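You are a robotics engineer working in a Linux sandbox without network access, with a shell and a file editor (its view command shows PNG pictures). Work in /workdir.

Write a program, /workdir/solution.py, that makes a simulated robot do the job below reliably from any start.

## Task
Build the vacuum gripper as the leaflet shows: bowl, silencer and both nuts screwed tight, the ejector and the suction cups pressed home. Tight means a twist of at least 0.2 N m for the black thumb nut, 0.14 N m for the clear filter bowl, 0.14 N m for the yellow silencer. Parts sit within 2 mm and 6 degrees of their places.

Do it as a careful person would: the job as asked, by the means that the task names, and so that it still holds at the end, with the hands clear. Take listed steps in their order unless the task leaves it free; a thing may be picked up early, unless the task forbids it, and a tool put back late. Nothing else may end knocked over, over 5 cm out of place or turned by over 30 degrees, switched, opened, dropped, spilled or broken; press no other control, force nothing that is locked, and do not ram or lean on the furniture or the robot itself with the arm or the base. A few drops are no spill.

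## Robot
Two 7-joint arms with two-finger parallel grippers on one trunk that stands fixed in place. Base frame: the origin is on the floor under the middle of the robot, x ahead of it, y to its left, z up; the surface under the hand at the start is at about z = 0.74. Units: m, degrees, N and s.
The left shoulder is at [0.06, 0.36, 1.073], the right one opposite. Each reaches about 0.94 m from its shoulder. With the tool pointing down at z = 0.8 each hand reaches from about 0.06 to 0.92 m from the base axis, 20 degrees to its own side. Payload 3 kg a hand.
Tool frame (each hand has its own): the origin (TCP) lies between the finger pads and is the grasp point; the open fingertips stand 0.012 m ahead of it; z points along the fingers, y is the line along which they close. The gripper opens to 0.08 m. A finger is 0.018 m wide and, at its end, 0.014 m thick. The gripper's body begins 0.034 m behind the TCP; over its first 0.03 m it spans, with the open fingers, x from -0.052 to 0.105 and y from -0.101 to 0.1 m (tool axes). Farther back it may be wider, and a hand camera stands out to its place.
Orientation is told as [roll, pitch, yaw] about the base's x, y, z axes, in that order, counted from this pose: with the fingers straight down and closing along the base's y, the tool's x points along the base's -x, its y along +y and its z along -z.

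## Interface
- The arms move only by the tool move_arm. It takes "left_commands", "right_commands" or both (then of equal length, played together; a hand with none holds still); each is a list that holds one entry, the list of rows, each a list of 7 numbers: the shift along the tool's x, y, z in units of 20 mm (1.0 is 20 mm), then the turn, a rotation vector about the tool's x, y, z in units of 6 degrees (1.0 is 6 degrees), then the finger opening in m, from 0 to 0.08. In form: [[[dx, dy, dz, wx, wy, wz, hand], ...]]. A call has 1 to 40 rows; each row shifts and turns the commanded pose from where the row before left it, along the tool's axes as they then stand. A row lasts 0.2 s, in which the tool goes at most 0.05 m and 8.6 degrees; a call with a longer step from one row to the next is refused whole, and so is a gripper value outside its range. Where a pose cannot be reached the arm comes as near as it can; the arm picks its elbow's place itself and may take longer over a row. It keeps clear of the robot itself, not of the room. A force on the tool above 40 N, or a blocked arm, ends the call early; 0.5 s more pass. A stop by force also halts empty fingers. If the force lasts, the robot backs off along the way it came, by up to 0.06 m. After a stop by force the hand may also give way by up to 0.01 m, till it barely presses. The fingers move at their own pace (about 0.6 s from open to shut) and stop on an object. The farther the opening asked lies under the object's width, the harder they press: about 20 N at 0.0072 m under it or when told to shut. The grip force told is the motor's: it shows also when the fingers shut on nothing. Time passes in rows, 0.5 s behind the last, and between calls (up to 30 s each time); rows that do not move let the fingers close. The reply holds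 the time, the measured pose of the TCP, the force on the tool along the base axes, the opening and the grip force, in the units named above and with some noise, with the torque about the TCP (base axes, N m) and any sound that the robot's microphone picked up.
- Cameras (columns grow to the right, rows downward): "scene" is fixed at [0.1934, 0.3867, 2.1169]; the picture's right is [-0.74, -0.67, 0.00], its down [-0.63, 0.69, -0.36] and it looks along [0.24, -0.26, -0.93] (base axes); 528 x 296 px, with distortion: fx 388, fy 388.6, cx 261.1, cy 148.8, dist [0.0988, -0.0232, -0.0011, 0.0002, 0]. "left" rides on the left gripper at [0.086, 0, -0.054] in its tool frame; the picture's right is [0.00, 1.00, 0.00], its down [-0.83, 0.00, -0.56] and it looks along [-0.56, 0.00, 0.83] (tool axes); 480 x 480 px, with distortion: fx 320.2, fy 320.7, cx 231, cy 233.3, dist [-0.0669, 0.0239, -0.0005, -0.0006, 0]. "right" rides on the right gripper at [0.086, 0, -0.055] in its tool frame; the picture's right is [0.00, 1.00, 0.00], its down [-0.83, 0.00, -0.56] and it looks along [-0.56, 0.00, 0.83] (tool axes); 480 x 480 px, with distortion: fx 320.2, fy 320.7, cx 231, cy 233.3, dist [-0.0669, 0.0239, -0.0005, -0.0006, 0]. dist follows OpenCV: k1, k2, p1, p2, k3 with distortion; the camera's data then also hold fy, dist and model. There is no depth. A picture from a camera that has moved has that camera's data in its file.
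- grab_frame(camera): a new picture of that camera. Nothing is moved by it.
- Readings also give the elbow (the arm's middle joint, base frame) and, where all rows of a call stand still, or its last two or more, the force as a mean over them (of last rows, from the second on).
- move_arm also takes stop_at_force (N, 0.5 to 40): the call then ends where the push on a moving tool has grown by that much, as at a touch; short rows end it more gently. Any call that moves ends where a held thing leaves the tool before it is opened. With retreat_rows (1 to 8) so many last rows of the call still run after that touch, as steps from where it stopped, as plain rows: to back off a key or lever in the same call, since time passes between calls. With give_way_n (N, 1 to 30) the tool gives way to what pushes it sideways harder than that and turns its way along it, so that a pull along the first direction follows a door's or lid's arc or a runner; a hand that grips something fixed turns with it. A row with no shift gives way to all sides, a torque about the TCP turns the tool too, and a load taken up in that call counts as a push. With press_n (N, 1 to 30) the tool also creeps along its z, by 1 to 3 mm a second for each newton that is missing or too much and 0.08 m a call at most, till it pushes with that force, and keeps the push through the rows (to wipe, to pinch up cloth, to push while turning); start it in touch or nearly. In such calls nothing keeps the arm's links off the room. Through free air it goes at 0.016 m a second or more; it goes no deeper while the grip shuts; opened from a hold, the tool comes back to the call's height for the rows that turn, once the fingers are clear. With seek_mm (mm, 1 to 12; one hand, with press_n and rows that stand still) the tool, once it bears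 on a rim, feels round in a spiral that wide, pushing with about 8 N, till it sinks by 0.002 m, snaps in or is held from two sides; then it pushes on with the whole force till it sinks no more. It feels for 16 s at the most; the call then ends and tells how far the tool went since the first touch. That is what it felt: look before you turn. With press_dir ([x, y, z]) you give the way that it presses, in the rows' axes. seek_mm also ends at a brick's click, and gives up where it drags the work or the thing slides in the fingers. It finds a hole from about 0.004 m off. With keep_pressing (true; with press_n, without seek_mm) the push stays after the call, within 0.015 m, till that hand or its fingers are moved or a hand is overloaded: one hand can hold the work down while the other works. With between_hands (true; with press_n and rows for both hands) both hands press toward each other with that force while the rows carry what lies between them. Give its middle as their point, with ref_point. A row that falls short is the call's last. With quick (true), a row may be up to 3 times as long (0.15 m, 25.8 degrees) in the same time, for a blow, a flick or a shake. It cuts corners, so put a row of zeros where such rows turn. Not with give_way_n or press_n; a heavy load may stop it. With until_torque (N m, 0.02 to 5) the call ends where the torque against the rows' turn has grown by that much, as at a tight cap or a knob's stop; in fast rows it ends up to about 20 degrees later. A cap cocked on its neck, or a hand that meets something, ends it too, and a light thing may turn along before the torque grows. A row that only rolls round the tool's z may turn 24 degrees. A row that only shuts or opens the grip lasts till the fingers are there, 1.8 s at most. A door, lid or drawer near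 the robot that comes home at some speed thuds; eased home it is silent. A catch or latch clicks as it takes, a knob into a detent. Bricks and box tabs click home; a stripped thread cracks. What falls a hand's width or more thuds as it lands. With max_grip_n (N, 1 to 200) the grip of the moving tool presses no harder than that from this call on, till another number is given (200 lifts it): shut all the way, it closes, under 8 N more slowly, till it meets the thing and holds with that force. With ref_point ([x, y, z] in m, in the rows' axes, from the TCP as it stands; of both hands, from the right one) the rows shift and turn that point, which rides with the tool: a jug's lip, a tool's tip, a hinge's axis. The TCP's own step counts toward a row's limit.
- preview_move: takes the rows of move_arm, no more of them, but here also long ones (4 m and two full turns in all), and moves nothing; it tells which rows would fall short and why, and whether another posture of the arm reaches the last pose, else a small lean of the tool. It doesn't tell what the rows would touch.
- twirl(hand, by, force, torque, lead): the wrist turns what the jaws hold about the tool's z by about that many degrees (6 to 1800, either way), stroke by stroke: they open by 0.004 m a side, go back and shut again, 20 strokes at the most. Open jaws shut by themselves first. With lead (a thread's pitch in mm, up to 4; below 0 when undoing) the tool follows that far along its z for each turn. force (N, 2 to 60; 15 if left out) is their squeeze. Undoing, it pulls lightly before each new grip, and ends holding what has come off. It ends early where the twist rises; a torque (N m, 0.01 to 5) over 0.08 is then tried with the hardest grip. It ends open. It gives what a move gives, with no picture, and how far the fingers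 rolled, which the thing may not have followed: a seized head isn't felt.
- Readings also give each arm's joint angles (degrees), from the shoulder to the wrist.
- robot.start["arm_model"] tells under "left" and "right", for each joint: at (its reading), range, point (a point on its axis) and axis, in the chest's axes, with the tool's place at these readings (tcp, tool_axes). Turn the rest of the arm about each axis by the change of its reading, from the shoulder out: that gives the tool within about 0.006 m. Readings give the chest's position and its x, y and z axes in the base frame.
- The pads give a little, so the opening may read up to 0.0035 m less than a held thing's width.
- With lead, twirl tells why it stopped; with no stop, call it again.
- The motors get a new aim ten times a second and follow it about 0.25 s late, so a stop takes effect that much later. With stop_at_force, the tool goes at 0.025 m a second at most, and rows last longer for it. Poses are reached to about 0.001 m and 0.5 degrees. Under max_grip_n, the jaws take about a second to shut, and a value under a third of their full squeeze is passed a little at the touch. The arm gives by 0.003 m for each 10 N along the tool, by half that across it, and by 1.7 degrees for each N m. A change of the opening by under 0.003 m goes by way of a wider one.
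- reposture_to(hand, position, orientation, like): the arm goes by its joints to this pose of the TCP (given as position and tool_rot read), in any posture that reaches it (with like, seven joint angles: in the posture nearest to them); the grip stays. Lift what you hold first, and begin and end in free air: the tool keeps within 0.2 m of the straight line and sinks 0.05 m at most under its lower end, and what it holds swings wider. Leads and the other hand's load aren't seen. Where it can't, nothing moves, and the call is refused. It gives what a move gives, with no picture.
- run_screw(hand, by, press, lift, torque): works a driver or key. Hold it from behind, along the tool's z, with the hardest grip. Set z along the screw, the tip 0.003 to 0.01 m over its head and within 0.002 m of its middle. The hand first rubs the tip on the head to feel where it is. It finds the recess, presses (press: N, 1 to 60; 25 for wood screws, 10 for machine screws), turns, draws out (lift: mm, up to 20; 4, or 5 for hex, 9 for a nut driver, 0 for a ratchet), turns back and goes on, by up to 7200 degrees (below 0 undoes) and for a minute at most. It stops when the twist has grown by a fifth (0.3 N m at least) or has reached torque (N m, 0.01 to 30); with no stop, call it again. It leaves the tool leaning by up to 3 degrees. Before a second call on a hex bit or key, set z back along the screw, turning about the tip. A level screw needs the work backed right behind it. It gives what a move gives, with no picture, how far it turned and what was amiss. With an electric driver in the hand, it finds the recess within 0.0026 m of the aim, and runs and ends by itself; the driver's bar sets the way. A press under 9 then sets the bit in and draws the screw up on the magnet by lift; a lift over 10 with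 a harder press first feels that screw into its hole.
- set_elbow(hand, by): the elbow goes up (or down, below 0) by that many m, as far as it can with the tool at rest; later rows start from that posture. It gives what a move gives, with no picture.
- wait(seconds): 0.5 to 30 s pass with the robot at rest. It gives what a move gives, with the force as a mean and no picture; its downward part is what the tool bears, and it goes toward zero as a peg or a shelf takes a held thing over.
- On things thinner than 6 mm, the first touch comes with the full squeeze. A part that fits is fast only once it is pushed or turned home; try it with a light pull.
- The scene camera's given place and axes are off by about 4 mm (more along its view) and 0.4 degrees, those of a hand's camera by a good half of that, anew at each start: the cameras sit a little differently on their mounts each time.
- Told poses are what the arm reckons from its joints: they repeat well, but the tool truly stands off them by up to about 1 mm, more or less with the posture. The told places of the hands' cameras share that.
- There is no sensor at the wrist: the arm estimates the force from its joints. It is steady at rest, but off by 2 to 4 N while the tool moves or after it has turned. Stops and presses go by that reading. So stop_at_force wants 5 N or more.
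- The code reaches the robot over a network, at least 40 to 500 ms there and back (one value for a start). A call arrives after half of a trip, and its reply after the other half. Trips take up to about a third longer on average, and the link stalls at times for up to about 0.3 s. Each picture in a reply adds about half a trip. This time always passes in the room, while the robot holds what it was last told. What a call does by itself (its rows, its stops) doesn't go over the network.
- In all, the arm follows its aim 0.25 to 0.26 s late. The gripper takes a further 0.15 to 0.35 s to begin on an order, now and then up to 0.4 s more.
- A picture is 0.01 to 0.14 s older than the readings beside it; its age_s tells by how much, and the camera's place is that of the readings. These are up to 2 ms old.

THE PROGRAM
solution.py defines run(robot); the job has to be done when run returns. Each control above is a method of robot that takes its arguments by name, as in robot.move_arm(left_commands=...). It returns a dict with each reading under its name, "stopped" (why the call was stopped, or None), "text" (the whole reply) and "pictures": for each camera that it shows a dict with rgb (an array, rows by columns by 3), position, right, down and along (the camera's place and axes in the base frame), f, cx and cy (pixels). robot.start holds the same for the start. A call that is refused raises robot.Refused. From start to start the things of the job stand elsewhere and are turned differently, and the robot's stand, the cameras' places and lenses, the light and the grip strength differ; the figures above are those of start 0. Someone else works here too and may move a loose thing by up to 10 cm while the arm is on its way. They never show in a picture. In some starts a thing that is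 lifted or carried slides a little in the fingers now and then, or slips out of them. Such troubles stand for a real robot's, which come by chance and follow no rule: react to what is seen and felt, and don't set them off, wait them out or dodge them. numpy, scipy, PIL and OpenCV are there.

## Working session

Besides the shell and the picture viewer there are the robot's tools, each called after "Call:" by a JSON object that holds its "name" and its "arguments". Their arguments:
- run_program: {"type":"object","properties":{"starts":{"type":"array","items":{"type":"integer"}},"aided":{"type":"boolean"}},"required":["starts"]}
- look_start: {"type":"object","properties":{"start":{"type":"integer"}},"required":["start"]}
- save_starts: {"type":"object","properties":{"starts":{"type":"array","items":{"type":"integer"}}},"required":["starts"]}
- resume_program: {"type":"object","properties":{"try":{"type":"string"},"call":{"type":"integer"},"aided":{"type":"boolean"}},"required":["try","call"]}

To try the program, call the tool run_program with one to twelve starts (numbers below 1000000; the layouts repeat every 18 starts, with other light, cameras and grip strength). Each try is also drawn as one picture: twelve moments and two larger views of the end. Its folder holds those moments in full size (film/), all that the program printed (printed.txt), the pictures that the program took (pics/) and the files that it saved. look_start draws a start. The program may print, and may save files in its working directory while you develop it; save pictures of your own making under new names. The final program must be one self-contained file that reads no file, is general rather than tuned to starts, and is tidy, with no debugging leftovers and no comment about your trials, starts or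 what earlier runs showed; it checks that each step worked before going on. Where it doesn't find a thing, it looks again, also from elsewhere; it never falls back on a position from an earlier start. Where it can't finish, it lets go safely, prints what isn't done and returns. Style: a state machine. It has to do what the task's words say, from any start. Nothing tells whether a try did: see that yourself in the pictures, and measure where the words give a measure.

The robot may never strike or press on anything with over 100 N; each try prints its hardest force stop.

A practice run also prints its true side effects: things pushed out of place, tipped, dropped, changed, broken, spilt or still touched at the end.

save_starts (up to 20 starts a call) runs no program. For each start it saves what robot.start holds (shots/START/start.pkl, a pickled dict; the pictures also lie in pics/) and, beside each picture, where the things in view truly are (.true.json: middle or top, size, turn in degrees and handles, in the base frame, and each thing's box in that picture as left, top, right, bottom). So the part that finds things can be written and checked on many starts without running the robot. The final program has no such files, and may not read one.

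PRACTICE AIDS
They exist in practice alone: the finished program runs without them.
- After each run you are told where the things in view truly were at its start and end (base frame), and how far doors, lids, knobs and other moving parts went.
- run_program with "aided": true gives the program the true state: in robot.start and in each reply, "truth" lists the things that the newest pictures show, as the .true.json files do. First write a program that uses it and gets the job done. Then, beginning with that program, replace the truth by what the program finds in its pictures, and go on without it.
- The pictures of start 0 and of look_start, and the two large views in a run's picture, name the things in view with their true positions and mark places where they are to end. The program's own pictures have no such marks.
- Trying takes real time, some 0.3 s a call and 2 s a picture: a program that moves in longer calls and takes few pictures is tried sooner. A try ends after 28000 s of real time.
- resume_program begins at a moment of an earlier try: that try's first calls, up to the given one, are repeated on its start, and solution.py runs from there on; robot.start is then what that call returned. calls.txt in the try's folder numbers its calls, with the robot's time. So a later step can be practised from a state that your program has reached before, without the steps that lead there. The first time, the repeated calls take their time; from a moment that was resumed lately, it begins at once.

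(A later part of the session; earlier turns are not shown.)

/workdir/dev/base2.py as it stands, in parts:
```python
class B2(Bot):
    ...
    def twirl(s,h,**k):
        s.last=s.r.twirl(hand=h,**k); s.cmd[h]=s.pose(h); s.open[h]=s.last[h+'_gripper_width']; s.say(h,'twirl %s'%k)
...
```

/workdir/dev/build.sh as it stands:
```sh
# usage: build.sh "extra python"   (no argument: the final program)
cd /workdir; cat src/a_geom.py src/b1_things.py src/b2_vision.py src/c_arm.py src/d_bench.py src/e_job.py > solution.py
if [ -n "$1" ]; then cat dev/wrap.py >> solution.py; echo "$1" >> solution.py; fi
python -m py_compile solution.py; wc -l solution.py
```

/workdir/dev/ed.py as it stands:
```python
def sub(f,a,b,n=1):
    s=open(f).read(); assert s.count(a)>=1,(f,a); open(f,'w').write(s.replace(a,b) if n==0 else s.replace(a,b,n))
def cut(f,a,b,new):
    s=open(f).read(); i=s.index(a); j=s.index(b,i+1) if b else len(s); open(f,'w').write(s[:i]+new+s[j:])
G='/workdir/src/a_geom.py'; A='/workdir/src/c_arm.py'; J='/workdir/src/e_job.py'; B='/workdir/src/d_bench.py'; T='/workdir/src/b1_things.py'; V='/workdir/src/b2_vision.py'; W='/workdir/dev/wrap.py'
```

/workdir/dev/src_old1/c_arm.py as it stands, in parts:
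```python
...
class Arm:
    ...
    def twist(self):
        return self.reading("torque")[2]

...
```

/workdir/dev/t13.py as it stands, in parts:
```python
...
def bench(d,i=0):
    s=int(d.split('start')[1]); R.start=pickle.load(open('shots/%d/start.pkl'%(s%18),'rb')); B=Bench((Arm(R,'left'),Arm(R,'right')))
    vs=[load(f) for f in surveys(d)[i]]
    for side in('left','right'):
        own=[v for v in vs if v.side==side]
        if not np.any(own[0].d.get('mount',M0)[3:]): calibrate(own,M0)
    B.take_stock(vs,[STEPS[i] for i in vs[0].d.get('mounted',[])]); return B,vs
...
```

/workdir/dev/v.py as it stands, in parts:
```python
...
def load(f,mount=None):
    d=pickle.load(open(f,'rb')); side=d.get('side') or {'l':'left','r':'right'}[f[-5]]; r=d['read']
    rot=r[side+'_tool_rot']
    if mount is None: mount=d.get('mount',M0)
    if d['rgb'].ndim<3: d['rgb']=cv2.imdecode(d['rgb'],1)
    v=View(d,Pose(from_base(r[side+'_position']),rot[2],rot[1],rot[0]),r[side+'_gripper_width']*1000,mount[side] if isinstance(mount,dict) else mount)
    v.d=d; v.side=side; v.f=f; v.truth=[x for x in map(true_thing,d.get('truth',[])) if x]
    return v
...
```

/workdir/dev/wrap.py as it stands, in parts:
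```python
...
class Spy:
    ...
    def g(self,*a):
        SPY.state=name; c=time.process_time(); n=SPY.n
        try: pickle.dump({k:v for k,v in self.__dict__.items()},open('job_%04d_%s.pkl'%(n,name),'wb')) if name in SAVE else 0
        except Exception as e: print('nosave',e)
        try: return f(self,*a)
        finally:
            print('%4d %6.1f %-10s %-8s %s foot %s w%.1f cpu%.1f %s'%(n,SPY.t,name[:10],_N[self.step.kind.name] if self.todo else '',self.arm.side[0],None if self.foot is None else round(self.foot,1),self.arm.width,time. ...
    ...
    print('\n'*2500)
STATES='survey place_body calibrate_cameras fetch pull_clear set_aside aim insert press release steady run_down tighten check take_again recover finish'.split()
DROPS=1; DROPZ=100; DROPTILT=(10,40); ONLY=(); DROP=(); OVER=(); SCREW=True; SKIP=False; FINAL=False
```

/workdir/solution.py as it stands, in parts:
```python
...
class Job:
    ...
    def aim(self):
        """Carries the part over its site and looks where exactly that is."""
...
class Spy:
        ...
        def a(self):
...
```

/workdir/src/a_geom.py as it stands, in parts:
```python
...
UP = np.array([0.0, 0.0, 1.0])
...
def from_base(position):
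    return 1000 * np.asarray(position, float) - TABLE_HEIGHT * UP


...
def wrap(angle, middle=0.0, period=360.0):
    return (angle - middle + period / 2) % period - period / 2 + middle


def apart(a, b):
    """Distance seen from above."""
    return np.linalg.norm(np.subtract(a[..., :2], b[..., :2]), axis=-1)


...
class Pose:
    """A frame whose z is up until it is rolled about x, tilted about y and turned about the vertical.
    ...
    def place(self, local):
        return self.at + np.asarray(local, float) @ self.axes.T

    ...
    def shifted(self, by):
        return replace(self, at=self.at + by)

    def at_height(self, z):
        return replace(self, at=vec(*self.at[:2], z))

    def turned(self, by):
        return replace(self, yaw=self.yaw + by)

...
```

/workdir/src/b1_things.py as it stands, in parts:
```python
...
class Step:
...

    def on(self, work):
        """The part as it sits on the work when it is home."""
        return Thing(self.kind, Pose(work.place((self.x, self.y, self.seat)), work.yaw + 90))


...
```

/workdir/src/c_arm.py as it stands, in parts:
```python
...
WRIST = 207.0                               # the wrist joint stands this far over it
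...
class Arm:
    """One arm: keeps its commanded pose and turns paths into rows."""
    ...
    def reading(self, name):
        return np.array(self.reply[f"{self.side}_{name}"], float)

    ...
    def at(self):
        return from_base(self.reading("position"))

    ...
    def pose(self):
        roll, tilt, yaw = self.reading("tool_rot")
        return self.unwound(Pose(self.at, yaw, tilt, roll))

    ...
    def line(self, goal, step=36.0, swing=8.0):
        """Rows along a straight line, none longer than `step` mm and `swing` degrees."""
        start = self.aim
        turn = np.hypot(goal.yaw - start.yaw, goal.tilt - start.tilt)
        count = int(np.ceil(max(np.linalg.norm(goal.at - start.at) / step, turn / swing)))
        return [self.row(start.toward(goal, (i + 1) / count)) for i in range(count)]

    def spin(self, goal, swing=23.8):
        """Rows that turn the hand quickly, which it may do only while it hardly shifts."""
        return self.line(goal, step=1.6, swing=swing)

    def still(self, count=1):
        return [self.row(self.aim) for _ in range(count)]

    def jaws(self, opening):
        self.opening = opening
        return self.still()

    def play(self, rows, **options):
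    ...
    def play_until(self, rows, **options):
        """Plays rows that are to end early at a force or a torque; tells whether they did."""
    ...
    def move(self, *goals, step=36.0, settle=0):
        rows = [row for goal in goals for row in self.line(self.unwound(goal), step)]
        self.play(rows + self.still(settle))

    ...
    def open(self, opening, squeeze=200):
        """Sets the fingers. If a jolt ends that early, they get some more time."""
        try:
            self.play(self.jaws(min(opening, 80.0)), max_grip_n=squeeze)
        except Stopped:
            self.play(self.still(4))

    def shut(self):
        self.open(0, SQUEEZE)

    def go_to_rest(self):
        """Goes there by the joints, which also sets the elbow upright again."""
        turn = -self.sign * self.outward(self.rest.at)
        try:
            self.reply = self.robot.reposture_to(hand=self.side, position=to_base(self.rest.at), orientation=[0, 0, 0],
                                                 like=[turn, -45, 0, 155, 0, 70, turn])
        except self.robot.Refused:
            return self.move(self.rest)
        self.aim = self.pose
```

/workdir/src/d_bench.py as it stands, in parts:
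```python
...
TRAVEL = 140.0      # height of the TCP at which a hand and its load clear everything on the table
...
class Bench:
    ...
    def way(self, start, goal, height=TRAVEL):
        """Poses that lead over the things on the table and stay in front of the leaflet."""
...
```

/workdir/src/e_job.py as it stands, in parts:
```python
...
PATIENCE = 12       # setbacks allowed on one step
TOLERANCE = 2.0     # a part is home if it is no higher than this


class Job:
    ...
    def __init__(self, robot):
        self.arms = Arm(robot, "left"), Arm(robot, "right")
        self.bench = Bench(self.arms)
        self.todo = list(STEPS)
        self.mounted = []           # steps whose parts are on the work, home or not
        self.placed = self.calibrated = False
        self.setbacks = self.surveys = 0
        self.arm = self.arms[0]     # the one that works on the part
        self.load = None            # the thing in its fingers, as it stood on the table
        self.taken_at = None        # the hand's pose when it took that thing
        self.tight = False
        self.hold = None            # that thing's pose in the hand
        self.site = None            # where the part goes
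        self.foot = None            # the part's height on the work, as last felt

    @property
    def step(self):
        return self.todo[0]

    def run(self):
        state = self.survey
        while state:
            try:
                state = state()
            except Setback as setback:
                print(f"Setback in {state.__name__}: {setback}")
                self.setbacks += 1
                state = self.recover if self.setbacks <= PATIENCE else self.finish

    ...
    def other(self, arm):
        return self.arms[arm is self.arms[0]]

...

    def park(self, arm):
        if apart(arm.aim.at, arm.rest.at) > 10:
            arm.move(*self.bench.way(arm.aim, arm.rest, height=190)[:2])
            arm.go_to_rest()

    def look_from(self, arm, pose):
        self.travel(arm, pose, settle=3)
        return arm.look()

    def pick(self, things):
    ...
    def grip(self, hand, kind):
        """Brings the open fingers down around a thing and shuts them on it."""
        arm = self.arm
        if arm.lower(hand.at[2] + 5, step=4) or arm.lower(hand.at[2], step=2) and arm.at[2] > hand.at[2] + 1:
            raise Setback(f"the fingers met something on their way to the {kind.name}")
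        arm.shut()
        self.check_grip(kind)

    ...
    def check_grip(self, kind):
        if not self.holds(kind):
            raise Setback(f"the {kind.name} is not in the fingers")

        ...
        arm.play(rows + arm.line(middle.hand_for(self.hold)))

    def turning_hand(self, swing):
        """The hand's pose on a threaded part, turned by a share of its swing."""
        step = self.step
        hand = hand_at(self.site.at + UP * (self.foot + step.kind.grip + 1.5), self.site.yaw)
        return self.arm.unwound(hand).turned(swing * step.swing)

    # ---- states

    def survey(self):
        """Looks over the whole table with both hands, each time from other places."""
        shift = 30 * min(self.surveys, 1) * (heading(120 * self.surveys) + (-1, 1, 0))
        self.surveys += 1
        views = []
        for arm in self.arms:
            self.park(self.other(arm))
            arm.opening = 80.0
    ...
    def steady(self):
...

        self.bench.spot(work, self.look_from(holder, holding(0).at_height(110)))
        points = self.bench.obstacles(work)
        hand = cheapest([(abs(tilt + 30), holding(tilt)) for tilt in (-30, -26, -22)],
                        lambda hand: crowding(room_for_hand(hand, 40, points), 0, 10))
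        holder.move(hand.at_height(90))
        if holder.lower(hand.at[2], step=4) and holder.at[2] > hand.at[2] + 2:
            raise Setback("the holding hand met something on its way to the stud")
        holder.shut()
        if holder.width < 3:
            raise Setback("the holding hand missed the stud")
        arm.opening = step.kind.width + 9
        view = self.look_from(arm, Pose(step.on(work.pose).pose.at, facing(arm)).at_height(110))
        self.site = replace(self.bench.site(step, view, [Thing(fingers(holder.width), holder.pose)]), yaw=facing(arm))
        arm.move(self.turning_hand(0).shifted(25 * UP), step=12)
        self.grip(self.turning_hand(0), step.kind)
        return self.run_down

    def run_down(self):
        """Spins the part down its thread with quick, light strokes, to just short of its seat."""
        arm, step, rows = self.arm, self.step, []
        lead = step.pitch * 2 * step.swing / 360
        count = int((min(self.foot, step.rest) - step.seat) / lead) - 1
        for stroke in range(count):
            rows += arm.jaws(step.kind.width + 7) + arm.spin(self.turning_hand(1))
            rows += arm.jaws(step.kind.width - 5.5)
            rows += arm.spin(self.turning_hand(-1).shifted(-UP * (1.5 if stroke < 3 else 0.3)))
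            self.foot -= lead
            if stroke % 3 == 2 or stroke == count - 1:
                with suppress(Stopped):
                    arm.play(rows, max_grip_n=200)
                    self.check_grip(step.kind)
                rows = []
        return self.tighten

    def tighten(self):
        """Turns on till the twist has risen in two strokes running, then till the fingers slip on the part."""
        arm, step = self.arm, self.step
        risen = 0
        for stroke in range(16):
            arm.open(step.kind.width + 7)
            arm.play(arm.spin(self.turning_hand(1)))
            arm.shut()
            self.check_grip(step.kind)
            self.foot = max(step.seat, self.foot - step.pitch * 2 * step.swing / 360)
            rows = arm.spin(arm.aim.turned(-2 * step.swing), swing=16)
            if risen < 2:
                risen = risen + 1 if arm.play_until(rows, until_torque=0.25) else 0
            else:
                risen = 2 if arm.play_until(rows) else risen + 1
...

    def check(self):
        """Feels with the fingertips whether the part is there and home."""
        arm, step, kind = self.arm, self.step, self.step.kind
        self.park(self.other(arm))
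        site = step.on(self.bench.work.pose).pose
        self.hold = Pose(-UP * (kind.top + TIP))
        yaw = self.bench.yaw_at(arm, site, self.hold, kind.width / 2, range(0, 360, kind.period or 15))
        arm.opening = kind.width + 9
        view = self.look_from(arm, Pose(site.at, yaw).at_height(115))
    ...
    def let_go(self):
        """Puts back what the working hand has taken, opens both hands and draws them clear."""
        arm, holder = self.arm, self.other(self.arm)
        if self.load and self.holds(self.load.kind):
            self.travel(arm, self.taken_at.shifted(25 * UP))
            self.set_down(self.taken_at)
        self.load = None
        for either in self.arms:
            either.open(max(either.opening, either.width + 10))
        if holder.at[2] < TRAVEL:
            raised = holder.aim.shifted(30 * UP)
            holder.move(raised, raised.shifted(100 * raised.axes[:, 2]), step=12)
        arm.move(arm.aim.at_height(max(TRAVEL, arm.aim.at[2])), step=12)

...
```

```bash
cd /workdir; cat > dev/torque_test.py <<'E'

def run(robot):
    arms=Arm(robot,'left'),Arm(robot,'right')
    arm=min(arms,key=lambda a:abs(a.pose.tilt)); holder=arms[arm is arms[0]]
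    print(arm.side,arm.pose,arm.width,holder.pose,holder.width)
    mid=Pose(arm.at,wrap(holder.pose.yaw+180,arm.pose.yaw)); W=24.5 if arm.at[2]<60 else 26; SW=59 if W<25 else 47
    name='nut' if W<25 else 'bowl' if arm.at[2]<70 else 'silencer'
    def truth():
        T=robot.grab_frame(camera=arm.side)['truth']
        n=min((t for t in T if name in t['name']),key=lambda t:apart(from_base(t['centre']),arm.at)); b=[t for t in T if 'body' in t['name']][0]
        return 'part-body %.1f body %.1f %s foot %s'%(wrap(n['yaw']-b['yaw']),b['yaw'],from_base(b['centre']).round(1),n['foot_top_z'])
    base=None; print(truth())
    for sq in (0,30,0,30,40,60,200,200,0):
        arm.open(W+7); arm.play(arm.spin(mid.turned(SW)))
        if sq: arm.open(0,sq)
        T=[];H=set();G=[];Y=[]
        for i in range(1,16):
            arm.play(arm.spin(mid.turned(SW-i*6))+arm.still(2))
            T.append(arm.reading('torque')[2]); G.append(arm.reading('gripper_force')); H.add(str(arm.reply.get('heard'))); Y.append(arm.pose.yaw-arm.aim.yaw)
        T=np.array(T)
        if not sq: base=T
        print(sq,'g%.0f w%.1f raw %.2f net %.2f sd %.2f lag %.2f'%(np.mean(G),arm.width,T.mean(),(T-base)[1:].mean(),(T-base).std(),np.mean(Y)),(T-base).round(2).tolist(),H,truth())
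    arm.open(W+7)
E
cat src/a_geom.py src/b1_things.py src/b2_vision.py src/c_arm.py dev/torque_test.py > solution.py; awk '$3=="tighten"' runs/025_start93/calls.log | awk '{print $1,$5,$7,$8}' | grep 200 | tr '\n' ';'
```

```text
106 l {'max_grip_n': 200};110 l {'max_grip_n': 200};114 l {'max_grip_n': 200};118 l {'max_grip_n': 200};122 l {'max_grip_n': 200};126 l {'max_grip_n': 200};130 l {'max_grip_n': 200};134 l {'max_grip_n': 200};137 r {'max_grip_n': 200};205 r {'max_grip_n': 200};209 r {'max_grip_n': 200};213 r {'max_grip_n': 200};217 r {'max_grip_n': 200};221 r {'max_grip_n': 200};225 r {'max_grip_n': 200};229 r {'max_grip_n': 200};233 r {'max_grip_n': 200};236 l {'max_grip_n': 200};322 l {'max_grip_n': 200};326 l {'max_grip_n': 200};330 l {'max_grip_n': 200};334 l {'max_grip_n': 200};338 l {'max_grip_n': 200};342 l {'max_grip_n': 200};346 l {'max_grip_n': 200};349 r {'max_grip_n': 200};441 r {'max_grip_n': 200};445 r {'max_grip_n': 200};449 r {'max_grip_n': 200};453 r {'max_grip_n': 200};457 r {'max_grip_n': 200};461 r {'max_grip_n': 200};465 r {'max_grip_n': 200};469 r {'max_grip_n': 200};473 r {'max_grip_n': 200};477 r {'max_grip_n': 200};481 r {'max_grip_n': 200};485 r {'max_grip_n': 200};489 r {'max_grip_n': 200};493 r {'max_grip_n': 200};496 l {'max_grip_n': 200};
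```

Call:
{"name": "resume_program", "arguments": {"try": "032_start115", "call": 340, "aided": true}}

```text
start 115: the program crashed; ended at 736 s after 0 calls; force stops 0; side effects: grip body is still touched; picture: runs/033_start115/film.png
truly, at the start (base frame, m): silver gripper body middle [0.635, 0.188, 0.766], turned -98.0 degrees; red cross bar middle [0.449, 0.382, 0.753], turned -101.0 degrees; red cross bar middle [0.745, 0.448, 0.753], turned 39.0 degrees; white filter element middle [0.535, 0.302, 0.764], turned 48.0 degrees; black thumb nut middle [0.618, 0.399, 0.748], turned 54.0 degrees; black thumb nut middle [0.552, 0.444, 0.748], turned -167.0 degrees; blue suction cup middle [0.525, 0.162, 0.752], turned -47.0 degrees; blue suction cup middle [0.813, 0.155, 0.752], turned -160.0 degrees; blue suction cup middle [0.799, -0.031, 0.752], turned 91.0 degrees; blue suction cup middle [0.628, -0.069, 0.752], turned -92.0 degrees; red ejector cartridge middle [0.716, 0.323, 0.764], turned 28.0 degrees; clear filter bowl middle [0.502, 0.258, 0.758], turned -44.0 degrees; yellow silencer middle [0.789, 0.213, 0.763], turned 73.0 degrees; black cartridge stand middle [0.605, -0.01, 0.749], turned -90.0 degrees
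truly, at the end (base frame, m): silver gripper body middle [0.474, 0.023, 0.766], turned -94.0 degrees; red cross bar middle [0.479, 0.099, 0.783], turned 86.0 degrees; red cross bar middle [0.47, -0.053, 0.783], turned -94.0 degrees; white filter element middle [0.476, 0.047, 0.776], turned -2.0 degrees; black thumb nut middle [0.618, 0.399, 0.748], turned 54.0 degrees; black thumb nut middle [0.479, 0.099, 0.788], turned 117.0 degrees; blue suction cup middle [0.525, 0.162, 0.752], turned -47.0 degrees; blue suction cup middle [0.813, 0.155, 0.752], turned -160.0 degrees; blue suction cup middle [0.799, -0.031, 0.752], turned 91.0 degrees; blue suction cup middle [0.628, -0.069, 0.752], turned -92.0 degrees; red ejector cartridge middle [0.473, -0.001, 0.776], turned -19.0 degrees; clear filter bowl middle [0.476, 0.047, 0.788], turned -78.0 degrees; yellow silencer middle [0.473, -0.001, 0.793], turned 25.0 degrees; black cartridge stand middle [0.605, -0.01, 0.749], turned -90.0 degrees
Traceback (most recent call last):
  File "solution.py", line 840, in run
    arms=Arm(robot,'left'),Arm(robot,'right')
         ~~~^^^^^^^^^^^^^^
  File "solution.py", line 701, in __init__
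    self.mount = vec(*self.pose.local(from_base(start["pictures"][side]["position"])), 0, 0, 0)
                                                ~~~~~~~~~~~~~~~~~^^^^^^
KeyError: 'left'
```

```bash
cd /workdir; sed -i "s/^def run(robot):/def run(robot):\n    robot.start['pictures']={s:{'position':[0,0,0]} for s in('left','right')}/" dev/torque_test.py; cat src/a_geom.py src/b1_things.py src/b2_vision.py src/c_arm.py dev/torque_test.py > solution.py
```

```text
(no output)
```

Call:
{"name": "resume_program", "arguments": {"try": "032_start115", "call": 340, "aided": true}}

```text
start 115: the program ran to its end; ended at 950 s after 170 calls; force stops 0; side effects: grip body is still touched; picture: runs/034_start115/film.png
truly, at the start (base frame, m): silver gripper body middle [0.635, 0.188, 0.766], turned -98.0 degrees; red cross bar middle [0.449, 0.382, 0.753], turned -101.0 degrees; red cross bar middle [0.745, 0.448, 0.753], turned 39.0 degrees; white filter element middle [0.535, 0.302, 0.764], turned 48.0 degrees; black thumb nut middle [0.618, 0.399, 0.748], turned 54.0 degrees; black thumb nut middle [0.552, 0.444, 0.748], turned -167.0 degrees; blue suction cup middle [0.525, 0.162, 0.752], turned -47.0 degrees; blue suction cup middle [0.813, 0.155, 0.752], turned -160.0 degrees; blue suction cup middle [0.799, -0.031, 0.752], turned 91.0 degrees; blue suction cup middle [0.628, -0.069, 0.752], turned -92.0 degrees; red ejector cartridge middle [0.716, 0.323, 0.764], turned 28.0 degrees; clear filter bowl middle [0.502, 0.258, 0.758], turned -44.0 degrees; yellow silencer middle [0.789, 0.213, 0.763], turned 73.0 degrees; black cartridge stand middle [0.605, -0.01, 0.749], turned -90.0 degrees
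truly, at the end (base frame, m): silver gripper body middle [0.474, 0.023, 0.766], turned -94.0 degrees; red cross bar middle [0.478, 0.099, 0.783], turned 86.0 degrees; red cross bar middle [0.469, -0.053, 0.783], turned -94.0 degrees; white filter element middle [0.476, 0.047, 0.776], turned -1.0 degrees; black thumb nut middle [0.618, 0.399, 0.748], turned 54.0 degrees; black thumb nut middle [0.479, 0.099, 0.788], turned 108.0 degrees; blue suction cup middle [0.525, 0.162, 0.752], turned -47.0 degrees; blue suction cup middle [0.813, 0.155, 0.752], turned -160.0 degrees; blue suction cup middle [0.799, -0.031, 0.752], turned 91.0 degrees; blue suction cup middle [0.628, -0.069, 0.752], turned -92.0 degrees; clear filter bowl middle [0.475, 0.047, 0.788], turned -78.0 degrees; yellow silencer middle [0.472, -0.001, 0.793], turned 25.0 degrees; black cartridge stand middle [0.605, -0.01, 0.749], turned -90.0 degrees
left Pose(at=array([479. ,  99.3,  56.4]), yaw=np.float64(-51.0), tilt=np.float64(-0.1), roll=np.float64(-0.2)) 31.9 Pose(at=array([469.1, -56.9,  55.7]), yaw=np.float64(87.49999999999999), tilt=np.float64(-30.0), roll=np.float64(0.0)) 5.5
part-body -149.0 body -94.0 [474.  23.  26.] foot [0.78, 0.796]
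0 g0 w31.9 raw -0.14 net 0.00 sd 0.00 lag -0.05 [0.0, 0.0, 0.0, 0.0, 0.0, 0.0, 0.0, 0.0, 0.0, 0.0, 0.0, 0.0, 0.0, 0.0, 0.0] {'None'} part-body -149.0 body -94.0 [474.  23.  26.] foot [0.78, 0.796]
30 g24 w24.2 raw -0.13 net 0.02 sd 0.13 lag 0.13 [-0.09, -0.05, 0.03, -0.08, -0.07, -0.14, -0.26, 0.1, 0.2, 0.02, 0.05, -0.07, 0.23, 0.2, 0.1] {'None'} part-body -151.0 body -94.0 [474.  23.  26.] foot [0.78, 0.796]
0 g0 w31.2 raw -0.15 net 0.00 sd 0.00 lag -0.04 [0.0, 0.0, 0.0, 0.0, 0.0, 0.0, 0.0, 0.0, 0.0, 0.0, 0.0, 0.0, 0.0, 0.0, 0.0] {'None'} part-body -152.0 body -93.0 [474.  23.  26.] foot [0.78, 0.796]
30 g24 w24.2 raw -0.13 net 0.02 sd 0.13 lag 0.10 [-0.05, -0.26, 0.17, 0.14, 0.01, 0.0, -0.05, 0.03, 0.16, -0.06, 0.03, -0.09, -0.17, 0.15, 0.18] {'None'} part-body -153.0 body -94.0 [474.  23.  26.] foot [0.78, 0.796]
40 g24 w24.2 raw -0.09 net 0.06 sd 0.10 lag 0.18 [-0.03, -0.03, -0.12, 0.05, 0.1, 0.11, 0.03, 0.1, 0.16, 0.13, 0.08, -0.05, -0.09, 0.25, 0.16] {'None'} part-body -154.0 body -94.0 [474.  23.  26.] foot [0.78, 0.796]
60 g24 w24.2 raw -0.06 net 0.10 sd 0.13 lag 0.14 [-0.06, -0.03, -0.04, 0.14, 0.25, 0.22, 0.01, -0.01, 0.31, 0.15, 0.13, 0.01, -0.12, 0.22, 0.16] {'None'} part-body -156.0 body -94.0 [474.  23.  26.] foot [0.78, 0.796]
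200 g24 w24.2 raw -0.07 net 0.09 sd 0.14 lag 0.09 [-0.05, -0.07, -0.17, 0.1, 0.21, 0.17, -0.02, -0.06, 0.19, 0.06, 0.16, 0.02, 0.0, 0.34, 0.3] {'None'} part-body -157.0 body -94.0 [474.  23.  26.] foot [0.78, 0.796]
200 g24 w24.0 raw -0.10 net 0.04 sd 0.13 lag 0.09 [0.08, -0.01, -0.17, 0.01, 0.12, -0.02, -0.04, -0.06, 0.19, 0.08, 0.03, -0.04, -0.11, 0.24, 0.32] {'None'} part-body -158.0 body -94.0 [474.  23.  26.] foot [0.78, 0.796]
0 g0 w31.9 raw -0.19 net 0.00 sd 0.00 lag 0.03 [0.0, 0.0, 0.0, 0.0, 0.0, 0.0, 0.0, 0.0, 0.0, 0.0, 0.0, 0.0, 0.0, 0.0, 0.0] {'None'} part-body -158.0 body -94.0 [474.  23.  26.] foot [0.78, 0.796]
```

```bash
cd /workdir; grep -E "^(200|150|60) " runs/007*/printed.txt | cut -c1-200; python - <<'E'
s=open('dev/torque_test.py').read()
s=s[:s.index("    base=None")]
open('dev/tt_head.py','w').write(s)
open('dev/tt2.py','w').write('''    print(truth()); print(robot.start['text'][:1500])
    for o in (22,20,17,12,6,2,0.5,0):
        arm.open(W+7); arm.open(o); g=arm.reading('gripper_force'); arm.play(arm.still(8)); print('opening',o,g,arm.reading('gripper_force'),arm.width)
    for k in (dict(by=90,force=15,torque=0.15,lead=1.0),dict(by=90,force=30,torque=0.22,lead=1.0),dict(by=90,force=60,torque=0.3,lead=1.0),dict(by=90,force=60,torque=0.45,lead=1.0)):
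        arm.open(W+7); arm.play(arm.spin(mid.turned(20)))
        t=arm.reply['t']; arm.reply=r=robot.twirl(hand=arm.side,**k); arm.aim=arm.pose
        print(k,r['t']-t,{a:b for a,b in r.items() if not a.startswith(('left_','right_','chest')) and a not in('text','truth','pictures')},arm.pose,arm.width,truth())
''')
E
cat src/a_geom.py src/b1_things.py src/b2_vision.py src/c_arm.py dev/tt_head.py dev/tt2.py > solution.py
```

```text
200 96.3 [638.1 211.6 800.5] [0.1, -0.1, -7.7] F [-1.2, 1.0, 2.1] T [-0.09, -0.17, -0.08] 0.0257 29.0 | body [0.634, 0.188, 0.766] y-99 t0 bowl [0.638, 0.212, 0.789] y78 t0  
150 97.2 [638.1 211.6 800.5] [0.1, -0.1, -7.7] F [-1.3, 1.0, 2.5] T [-0.09, -0.18, -0.11] 0.0257 28.4 | body [0.634, 0.188, 0.766] y-99 t0 bowl [0.638, 0.212, 0.789] y78 t0  
60 98.2 [638.1 211.6 800.5] [0.1, -0.1, -7.7] F [-1.2, 1.0, 2.1] T [-0.08, -0.17, -0.1] 0.0257 28.5 | body [0.634, 0.188, 0.766] y-99 t0 bowl [0.638, 0.212, 0.789] y78 t0  
```

Call:
{"name": "resume_program", "arguments": {"try": "032_start115", "call": 340, "aided": true}}

```text
start 115: the program ran to its end; ended at 831 s after 41 calls; force stops 0; side effects: grip body is still touched; picture: runs/035_start115/film.png
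truly, at the start (base frame, m): silver gripper body middle [0.635, 0.188, 0.766], turned -98.0 degrees; red cross bar middle [0.449, 0.382, 0.753], turned -101.0 degrees; red cross bar middle [0.745, 0.448, 0.753], turned 39.0 degrees; white filter element middle [0.535, 0.302, 0.764], turned 48.0 degrees; black thumb nut middle [0.618, 0.399, 0.748], turned 54.0 degrees; black thumb nut middle [0.552, 0.444, 0.748], turned -167.0 degrees; blue suction cup middle [0.525, 0.162, 0.752], turned -47.0 degrees; blue suction cup middle [0.813, 0.155, 0.752], turned -160.0 degrees; blue suction cup middle [0.799, -0.031, 0.752], turned 91.0 degrees; blue suction cup middle [0.628, -0.069, 0.752], turned -92.0 degrees; red ejector cartridge middle [0.716, 0.323, 0.764], turned 28.0 degrees; clear filter bowl middle [0.502, 0.258, 0.758], turned -44.0 degrees; yellow silencer middle [0.789, 0.213, 0.763], turned 73.0 degrees; black cartridge stand middle [0.605, -0.01, 0.749], turned -90.0 degrees
truly, at the end (base frame, m): silver gripper body middle [0.474, 0.023, 0.766], turned -94.0 degrees; red cross bar middle [0.479, 0.099, 0.783], turned 86.0 degrees; red cross bar middle [0.469, -0.053, 0.783], turned -94.0 degrees; white filter element middle [0.476, 0.046, 0.776], turned -2.0 degrees; black thumb nut middle [0.618, 0.399, 0.748], turned 54.0 degrees; black thumb nut middle [0.48, 0.099, 0.788], turned 115.0 degrees; blue suction cup middle [0.525, 0.162, 0.752], turned -47.0 degrees; blue suction cup middle [0.813, 0.155, 0.752], turned -160.0 degrees; blue suction cup middle [0.799, -0.031, 0.752], turned 91.0 degrees; blue suction cup middle [0.628, -0.069, 0.752], turned -92.0 degrees; clear filter bowl middle [0.476, 0.047, 0.788], turned -79.0 degrees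; yellow silencer middle [0.473, -0.001, 0.793], turned 24.0 degrees; black cartridge stand middle [0.605, -0.01, 0.749], turned -90.0 degrees
p.float64(0.0)) 5.5
part-body -149.0 body -94.0 [474.  23.  26.] foot [0.78, 0.796]
t: 736.1
left_position: [0.479, 0.0993, 0.7964]
left_tool_rot: [-0.2, -0.1, -51.0]
left_ft_force: [0.5, -0.8, -0.3]
left_mean force: [0.15, -0.87, -0.26]
left_torque: [0.16, -0.02, -0.05]
left_gripper_width: 0.0319
left_gripper_force: 0.1
left_joint angles: [22.5, 22.3, 8.1, 137.6, -8.2, 20.5, -13.3]
left_elbow: [0.236, 0.274, 1.3341]
right_position: [0.4691, -0.0569, 0.7957]
right_tool_rot: [0.0, -30.0, 87.5]
right_ft_force: [-1.7, -1.8, 0.2]
right_mean force: [-1.34, -2.1, 0.42]
right_torque: [-0.08, -0.35, 0.13]
right_gripper_width: 0.0055
right_gripper_force: 24.3
right_joint angles: [-17.9, 36.8, 50.3, 141.5, 29.6, -1.0, -94.5]
right_elbow: [0.2999, -0.371, 1.294]
left joints allow a turn about the tool's z of: [230.0, -160.0]
chest position: [0.0003, -0.0, 1.0731]
chest axes: [[1.0, 0.0, 0.0], [0.0, 1.0, 0.0], [0.0, 0.0, 1.0]]
opening 22 6.0 6.2 24.2
opening 20 11.8 11.6 24.0
opening 17 24.2 23.2 23.8
opening 12 24.0 24.4 23.8
opening 6 24.5 23.6 23.8
opening 2 24.5 24.2 23.8
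opening 0.5 23.9 24.1 23.8
opening 0 24.4 23.9 23.8
{'by': 90, 'force': 15, 'torque': 0.15, 'lead': 1.0} 12.200000000000045 {'stopped': 'the twist at the wrist rose to the torque asked for', 't': 790.0, 'fingers rolled': 2.0, 'strokes': 2} Pose(at=array([479.1,  99.3,  56.9]), yaw=np.float64(-79.59999999999998), tilt=np.float64(0.0), roll=np.float64(0.0)) 37.8 part-body -149.0 body -94.0 [474.  23.  26.] foot [0.78, 0.796]
{'by': 90, 'force': 30, 'torque': 0.22, 'lead': 1.0} 15.0 {'stopped': 'the twist at the wrist rose to the torque asked for', 't': 807.5, 'fingers rolled': 37.0, 'strokes': 2} Pose(at=array([479.2,  99.6,  56.9]), yaw=np.float64(-113.19999999999999), tilt=np.float64(0.0), roll=np.float64(0.0)) 37.8 part-body -150.0 body -94.0 [474.  23.  26.] foot [0.78, 0.796]
{'by': 90, 'force': 60, 'torque': 0.3, 'lead': 1.0} 8.800000000000068 {'stopped': None, 't': 819.1, 'fingers rolled': 90.0, 'strokes': 2} Pose(at=array([478.9,  98.1,  56.4]), yaw=np.float64(-162.6), tilt=np.float64(0.1), roll=np.float64(-0.1)) 38.1 part-body -151.0 body -94.0 [474.  22.  26.] foot [0.78, 0.796]
{'by': 90, 'force': 60, 'torque': 0.45, 'lead': 1.0} 8.799999999999955 {'stopped': None, 't': 831.0, 'fingers rolled': 90.0, 'strokes': 2} Pose(at=array([479.9,  98.8,  55.7]), yaw=np.float64(-162.5), tilt=np.float64(-0.1), roll=np.float64(0.0)) 38.3 part-body -151.0 body -94.0 [474.  23.  26.] foot [0.78, 0.796]
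```

```bash
cd /workdir; python - <<'E'
open('dev/tt2.py','w').write('''    print(truth())
    def stroke(o,d=1,sw=8,span=SW):
        arm.open(W+7); arm.play(arm.spin(mid.turned(span*d))); arm.open(o); g=arm.reading('gripper_force')
        arm.play(arm.spin(mid.turned(-span*d),swing=sw)); print('g',g,'dir',d,'sw',sw,truth()[:28],arm.reply.get('heard',''))
    for o in (22,22,21,21,20,20,18.5,18.5,0,0): stroke(o)
    for o in (22,21,20,18.5,0): stroke(o,-1,span=20)
    for o in (0,0,0,0): stroke(o,sw=23.8)
    arm.open(W+7); arm.play(arm.spin(mid)); arm.shut(); z=arm.aim.at[2]; F=[]
    for i in range(14):
        arm.play(arm.line(arm.aim.shifted(-UP))+arm.still(1)); F.append((round(float(arm.at[2]),1),float(arm.push)))
        if arm.push>32: break
    print(F); arm.move(arm.aim.at_height(arm.at[2])); arm.open(W+7)
''')
E
cat src/a_geom.py src/b1_things.py src/b2_vision.py src/c_arm.py dev/tt_head.py dev/tt2.py > solution.py
```

```text
(no output)
```

Call:
{"name": "resume_program", "arguments": {"try": "032_start115", "call": 332, "aided": true}}

```text
start 115: the program ran to its end; ended at 883 s after 114 calls; force stops 0; side effects: grip body is still touched; picture: runs/036_start115/film.png
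truly, at the start (base frame, m): silver gripper body middle [0.635, 0.188, 0.766], turned -98.0 degrees; red cross bar middle [0.449, 0.382, 0.753], turned -101.0 degrees; red cross bar middle [0.745, 0.448, 0.753], turned 39.0 degrees; white filter element middle [0.535, 0.302, 0.764], turned 48.0 degrees; black thumb nut middle [0.618, 0.399, 0.748], turned 54.0 degrees; black thumb nut middle [0.552, 0.444, 0.748], turned -167.0 degrees; blue suction cup middle [0.525, 0.162, 0.752], turned -47.0 degrees; blue suction cup middle [0.813, 0.155, 0.752], turned -160.0 degrees; blue suction cup middle [0.799, -0.031, 0.752], turned 91.0 degrees; blue suction cup middle [0.628, -0.069, 0.752], turned -92.0 degrees; red ejector cartridge middle [0.716, 0.323, 0.764], turned 28.0 degrees; clear filter bowl middle [0.502, 0.258, 0.758], turned -44.0 degrees; yellow silencer middle [0.789, 0.213, 0.763], turned 73.0 degrees; black cartridge stand middle [0.605, -0.01, 0.749], turned -90.0 degrees
truly, at the end (base frame, m): silver gripper body middle [0.474, 0.023, 0.766], turned -93.0 degrees; red cross bar middle [0.478, 0.099, 0.783], turned 86.0 degrees; red cross bar middle [0.47, -0.053, 0.783], turned -93.0 degrees; white filter element middle [0.475, 0.047, 0.776], turned -1.0 degrees; black thumb nut middle [0.618, 0.399, 0.748], turned 54.0 degrees; black thumb nut middle [0.478, 0.099, 0.788], turned 111.0 degrees; blue suction cup middle [0.525, 0.162, 0.752], turned -47.0 degrees; blue suction cup middle [0.813, 0.155, 0.752], turned -160.0 degrees; blue suction cup middle [0.799, -0.031, 0.752], turned 91.0 degrees; blue suction cup middle [0.628, -0.069, 0.752], turned -92.0 degrees; clear filter bowl middle [0.475, 0.047, 0.788], turned -78.0 degrees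; yellow silencer middle [0.472, -0.001, 0.793], turned 25.0 degrees; black cartridge stand middle [0.605, -0.01, 0.749], turned -90.0 degrees
left Pose(at=array([478.2,  99.2,  56. ]), yaw=np.float64(-152.3), tilt=np.float64(0.1), roll=np.float64(0.0)) 31.9 Pose(at=array([469.2, -56.6,  55.7]), yaw=np.float64(87.5), tilt=np.float64(-30.0), roll=np.float64(0.0)) 5.5
part-body -74.0 body -93.0 [474.  23.  26.] foot [0.78, 0.796]
g 5.6 dir 1 sw 8 part-body -125.0 body -93.0  
g 7.4 dir 1 sw 8 part-body -127.0 body -93.0  
g 12.2 dir 1 sw 8 part-body -134.0 body -93.0  
g 9.4 dir 1 sw 8 part-body -134.0 body -93.0  
g 11.9 dir 1 sw 8 part-body -138.0 body -93.0  
g 12.3 dir 1 sw 8 part-body -138.0 body -93.0  
g 16.7 dir 1 sw 8 part-body -140.0 body -94.0  
g 19.3 dir 1 sw 8 part-body -143.0 body -94.0  
g 24.2 dir 1 sw 8 part-body -147.0 body -94.0  
g 24.3 dir 1 sw 8 part-body -148.0 body -94.0  
g 7.4 dir -1 sw 8 part-body -148.0 body -93.0  
g 9.6 dir -1 sw 8 part-body -148.0 body -93.0  
g 14.8 dir -1 sw 8 part-body -148.0 body -93.0  
g 19.1 dir -1 sw 8 part-body -147.0 body -93.0  
g 24.0 dir -1 sw 8 part-body -116.0 body -93.0  
g 24.6 dir 1 sw 23.8 part-body -150.0 body -94.0  
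g 24.0 dir 1 sw 23.8 part-body -152.0 body -93.0  
g 23.7 dir 1 sw 23.8 part-body -155.0 body -93.0  
g 24.5 dir 1 sw 23.8 part-body -156.0 body -93.0  
[(56.6, 4.4), (56.6, 7.4), (56.6, 10.9), (56.6, 14.4), (56.5, 16.1), (56.3, 18.5), (56.2, 21.0), (56.2, 23.7), (55.9, 25.4), (55.9, 27.7), (55.9, 29.8), (55.8, 32.0), (55.8, 34.0)]
```

```bash
cd /workdir; cat > dev/tq3.py <<'E'
# per part: how far it truly turned (against the body) in each tighten stroke; * = torque stop
import re,sys,numpy as np
for d in sys.argv[1:]:
    out=''; lastn=-99
    for l in open(d+'/calls.log'):
        w=l.split()
        if w[2]!='tighten': continue
        if int(w[0])>lastn+3: side=w[4]; out+=' | '+side; first=True
        lastn=int(w[0])
        m=re.search(r' g(\d+).*part-tcp.* yaw (\S+) tilt.*\] (\S+)$',l)
        if w[4]!=side or not m: continue
        y=float(m[2])-float(m[3])
        if int(m[1])>5 and 'max_grip_n' in l and w[5]=='n1':
            py=y
            if first: out+='g'+m[1]+':'; first=False
        elif int(m[1])>5: out+=' %d%s'%((py-y+60)%360-60,'*' if 'torque grew' in l else '!' if 'stopped' in l else '')
    print(d[5:].replace('_start','_'),out)
E
python dev/tq3.py runs/02[0-35]_* runs/032* | grep "|"
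```

```text
021_58  | rg26: 89* 94 56* 14* 3 0 | lg27: 94 29* 2* 10 -1 | rg26: 118 76* 6* 5 3 | lg27: 118 118 42* 20* 6 2
021_59  | lg27: 94 33* 0* 8 0 | rg28: 95 65* 5* 5 0 | lg27: 118 43* 21* 10 2 | rg27: 118 59* 5* 19 0
021_60  | rg21: 95 94 37* 0* 0 -1 | lg21: 93 41* -7* 6 0 | rg21: 109* 27* 28! | rg21: 0* 0* 6 1 | lg21: 66* 119 118 85* 9* 13 1
021_61  | lg26: 95 94 42 1* -14* 14 1 | rg26: 93 37* 4* 4 0 | lg26: 118 11* 5* 5 2 | rg26: 119 119 50* 6* 4 2
025_82  | rg28: 49* 94 94 41* -3* 12 0 | lg28: 94 93 3* 4* 7 0 | rg29: 119 117 77* 11* 11 1 | lg28: 119 34* 5* 12 3
025_83  | lg31: 96 61* 94 24* 11* 6 0 | rg30: 94 94 94 19* -10* 11 0 | lg30: 118 88* 70* 20 4 | rg30: 119 42* 19* 8 2
025_84  | lg24: 94 36* 0* 5 1 | rg25: 94 95 89* -2* 4 1 | lg26: 119 117 22* | lg25: 5* | lg26: 6* 0* 7 1 | rg26: 118 88* 11 | rg22: | rg24: 0* -7* 8 | rg27: 0* 1* 1 2
025_85  | lg26: 94* 95 26* 3* 9 0 | rg27: 94 95 31* -6* 13 0 | lg27: 118* 21* 14 2 | rg27: 119 49* 3* 5 2
025_86  | lg23: 62* 93 94 62* 6* 3 1 | rg23: 95 90 7* 0* 0 0 | lg23: 24* 28* 118 118 | rg23: 119 119 99 2* 4 0* 0* 2 2
025_87  | lg28: 94 26* -4* 8 0 | rg27: 78* 45* 10 1 | lg28: 117 42* 1* 3 2 | rg27: 92* 45* 45 2
025_89  | lg26: 55* 93 94 12* 7* 0 0 | rg26: 96 94 35 -1* -8* 10 0 | lg26: 118 29* 5* 18 2 | rg24: 118 68 0* 2 -1* 0 2 0* 0* 1 1
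025_90  | lg27: 94 95 34* -6* 13 0 | rg27: 36* 21* 94 94 | lg26: 118 77* 0* 2 0 | rg27: 71* 67* 120 60
025_91  | lg28: 95 94 79* -5* 5 0 | rg28: 30* 94 94 94 -3* -6* 12 0 | lg28: 118 77 0 1* 0* 2 0 | rg27: 117 118 118 93 1* 0* 4 0
025_92  | rg27: 95 63* 5* 8 0 | lg28: 93 92* 3* 7 0 | rg27: 118 67* 6* 12 1 | lg28: 119 44* 6* 2 2
025_93  | lg21: 94 94 90 -9* 10* 2 0 | rg21: 94 95 95 29* -2* 2 0 | lg21: 120 118 97* 4* 3 2 | rg21: 118 78 -6* 8 -3* 3 3 0* 1 0* 1* 3 0
032_108  | lg24: 94 94 29* -1 2* 6 0 | rg26: 96 95 26* -5* 6 0 | lg26: 118 118 20* 9* 5 0 | rg26: 119 119 30* 15* 3 3
032_112  | rg28: 95 94 94 28* -5* 6 0 | lg28: 94 94 19 -1* -11* 12 0 | rg28: 118 118 103* 1* 2 1 | lg27: 118 45* 17* 3 1
032_114  | rg26: 94 59* -13* 13 0 | lg26: 94 42* -12* 12 0 | rg26: 118 60* 0* 1 1 | lg26: 118 58 0* 1* 2 1
032_115  | lg24: 96 94 82 0* -3* 4 0 | rg25: 94 94 94 23* 0* 3 0 | lg24: 118 119 74 0* 1 1 1 -1 1 1 1 0 1 1 1 0 | lg24: 0* 1 0* -1 1 0 0 0* 0 1 0* 1 1 1* 0 0* | lg24: 0 1 0 1 0* 0* 0 1 | rg24: 118 109 15* 0* 3 0
```

```bash
cd /workdir; cat > dev/tq4.py <<'E'
# change of each threaded part's turn against the body from its check to the end (+ = loosened)
import sys,glob,pickle,numpy as np
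for d in sys.argv[1:]:
    ref={}; last={}
    for f in sorted(glob.glob(d+'/v*.pkl')):
        v=pickle.load(open(f,'rb')); T=v['truth']; b=[t for t in T if 'body' in t['name']]
        if not b: continue
        b=b[0]; u=np.array([np.cos(np.radians(b['yaw'])),np.sin(np.radians(b['yaw'])),0])
        for t in T:
            o=(np.array(t['centre'])-b['centre'])*1000; n=t['name'].split()[-1]
            if n not in('bowl','silencer','nut') or np.linalg.norm(o[:2])>80 or not 18<o[2]<29: continue
            i={'bowl':1,'silencer':3,'nut':6+int(o@u>0)}[n]; r=t['yaw']-b['yaw']
            if v['step']==i and 'check' in f: ref[i]=r
            last[i]=r
    print(d[5:],{i:int((last[i]-ref[i]+180)%360-180) for i in ref})
E
python dev/tq4.py runs/025* runs/032*
```

```text
025_start82 {1: 0, 3: 0, 6: -2, 7: 0}
025_start83 {1: -1, 3: 1, 6: 2, 7: 0}
025_start84 {1: 0, 3: 0, 6: 4, 7: 0}
025_start85 {1: 0, 3: 1, 6: 4, 7: 1}
025_start86 {1: 0, 3: 0, 6: -1, 7: 0}
025_start87 {1: 1, 3: 0, 6: 1, 7: 1}
025_start88 {}
025_start89 {1: 0, 3: 0, 6: -3, 7: -1}
025_start90 {1: -1, 3: 0, 6: 0, 7: -1}
025_start91 {1: 1, 3: 1, 6: -1, 7: 1}
025_start92 {1: 1, 3: 0, 6: 0, 7: 0}
025_start93 {1: -1, 3: 0, 6: 0, 7: -1}
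032_start108 {1: 0, 3: -1, 6: -1, 7: 0}
032_start112 {1: 0, 3: 1, 6: 1, 7: 1}
032_start114 {1: 1, 3: 0, 6: 1, 7: 0}
032_start115 {1: 0, 3: 0, 6: 1, 7: 0}
```

```bash
cd /workdir; python - <<'E'
exec(open('dev/ed.py').read())
cut(J,'    def run_down(','    def check(self)','''    def run_down(self):
        """Spins the part down its thread, with a turn to spare since the thread may catch late."""
        step = self.step
        self.turn_on(int((min(self.foot, step.rest) - step.seat + step.pitch) / step.lead))
        return self.test_twist

    def test_twist(self):
        """Tries whether the part bears the twist. The reading is rough, so it has to show that several times."""
        arm, kind, borne = self.arm, self.step.kind, 0
        for _ in range(12):
            arm.open(kind.width + 7)
            arm.play(arm.spin(self.turning_hand(0.5)))
            arm.shut()
            self.check_grip(kind)
            borne += arm.play_until(arm.spin(self.turning_hand(-0.5), swing=16), until_torque=TWIST)
            self.tight = borne == 3
            if self.tight:
                break
        return self.tighten

    def tighten(self):
        """Ends with full strokes, since the hand turns the part back a little at each stop of the test."""
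        arm = self.arm
        self.turn_on(6)
        arm.open(self.step.kind.width + 9)
        arm.move(self.turning_hand(0))
        arm.move(arm.aim.at_height(110), step=12)
        self.other(arm).open(40)
        return self.check

''')
sub(J,'''    # ---- states
''','''    def turn_on(self, strokes):
        """Turns the part in quick strokes with the hardest grip. Once it is tight, the fingers slip on it."""
        arm, step, rows = self.arm, self.step, []
        for stroke in range(1, strokes + 1):
            push = 1.5 if self.foot > step.rest - 4 * step.lead else 0.3
            rows += arm.jaws(step.kind.width + 7) + arm.spin(self.turning_hand(1))
            rows += arm.jaws(step.kind.width - 8) + arm.spin(self.turning_hand(-1).shifted(-push * UP))
            self.foot = max(step.seat, self.foot - step.lead)
            if stroke % 3 == 0 or stroke == strokes:
                with suppress(Stopped):
                    arm.play(rows, max_grip_n=200)
                    self.check_grip(step.kind)
                rows = []

    # ---- states
''')
sub(J,'''TOLERANCE = 2.0     # a part is home if it is no higher than this
''','''TOLERANCE = 2.0     # a part is home if it is no higher than this
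TWIST = 0.22        # N m, a little more than any of the threads needs
''')
sub(J,"        holder.shut()\n","        holder.open(0, squeeze=10)      # lightly, so as not to undo a nut that is already there\n")
sub(T,'''    def on(self, work):''','''    @property
    def lead(self):
        """How far one stroke of the fingers takes the part down."""
        return self.pitch * 2 * self.swing / 360

    def on(self, work):''')
cut(J,'    def park(','    def look_from(','''    def park(self, arm):
        """Takes an arm out of the way. A hand that leans back swings in under its wrist as it rises."""
        if apart(arm.aim.at, arm.rest.at) > 10:
            clear = arm.aim.at_height(max(100, arm.aim.at[2]))
            upright = Pose(clear.place(WRIST * UP), clear.yaw).at_height(max(190, clear.at[2]))
            arm.move(*((clear, upright) if clear.tilt < -15 else self.bench.way(clear, arm.rest, height=190)[:2]))
            arm.go_to_rest()

''')
cut(J,"        if holder.at[2] < TRAVEL:","        arm.move(arm.aim.at_height(max(TRAVEL","")
sub(J,'''        arm, holder = self.arm, self.other(self.arm)
        if self.load and''','''        arm = self.arm
        if self.load and''')
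sub(J,'''either.width + 10))
''','''either.width + 10))
        self.park(self.other(arm))
''')
sub(A,'''        except self.robot.Refused:
            return self.move(self.rest)''','''        except self.robot.Refused:
            with suppress(self.robot.Refused):
                self.robot.set_elbow(hand=self.side, by=0.2)
            return self.move(self.rest)''')
sub(W,'run_down tighten','run_down test_twist tighten')
E
cat > dev/tq3.py <<'E'
# per part: how far it truly turned (against the body) in each call; * = torque stop
import re,sys,numpy as np
for d in sys.argv[1:]:
    out=''; prev=''
    for l in open(d+'/calls.log'):
        w=l.split(); st=w[2]
        if st not in('run_down','test_twist','tighten'): prev=st; continue
        m=re.search(r' g(\d+).*part-tcp.* yaw (\S+) tilt.*\] (\S+)$',l)
        if not m: continue
        y=float(m[2])-float(m[3]); mark='*' if 'torque grew' in l else '!' if 'stopped' in l else ''
        if prev=='steady': side=w[4]; out+=' | %sg%s'%(side,m[1]); rd=[]; py=y; b0=float(m[3])
        if w[4]!=side: out+=' b%d'%(float(m[3])-b0); continue
        dy=(py-y+30)%360-30
        if st=='run_down': rd.append('%d%s'%(dy,mark)); py=y
        else:
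            if prev!=st: out+=(' '+','.join(rd[-2:])+'!'*sum('!' in r for r in rd[:-2]) if st=='test_twist' else '')+' /'
            if int(m[1])>5 and w[5]!='n1': out+=' %d%s'%(dy,mark); py=y
        prev=st
    print(d[5:].replace('_start','_'),out)
E
sh dev/build.sh "x=1"; sed -n '/def let_go/,/def recover/p' src/e_job.py
```

```text
1663 solution.py
    def let_go(self):
        """Puts back what the working hand has taken, opens both hands and draws them clear."""
        arm = self.arm
        if self.load and self.holds(self.load.kind):
            self.travel(arm, self.taken_at.shifted(25 * UP))
            self.set_down(self.taken_at)
        self.load = None
        for either in self.arms:
            either.open(max(either.opening, either.width + 10))
        self.park(self.other(arm))
        arm.move(arm.aim.at_height(max(TRAVEL, arm.aim.at[2])), step=12)

    def recover(self):
```

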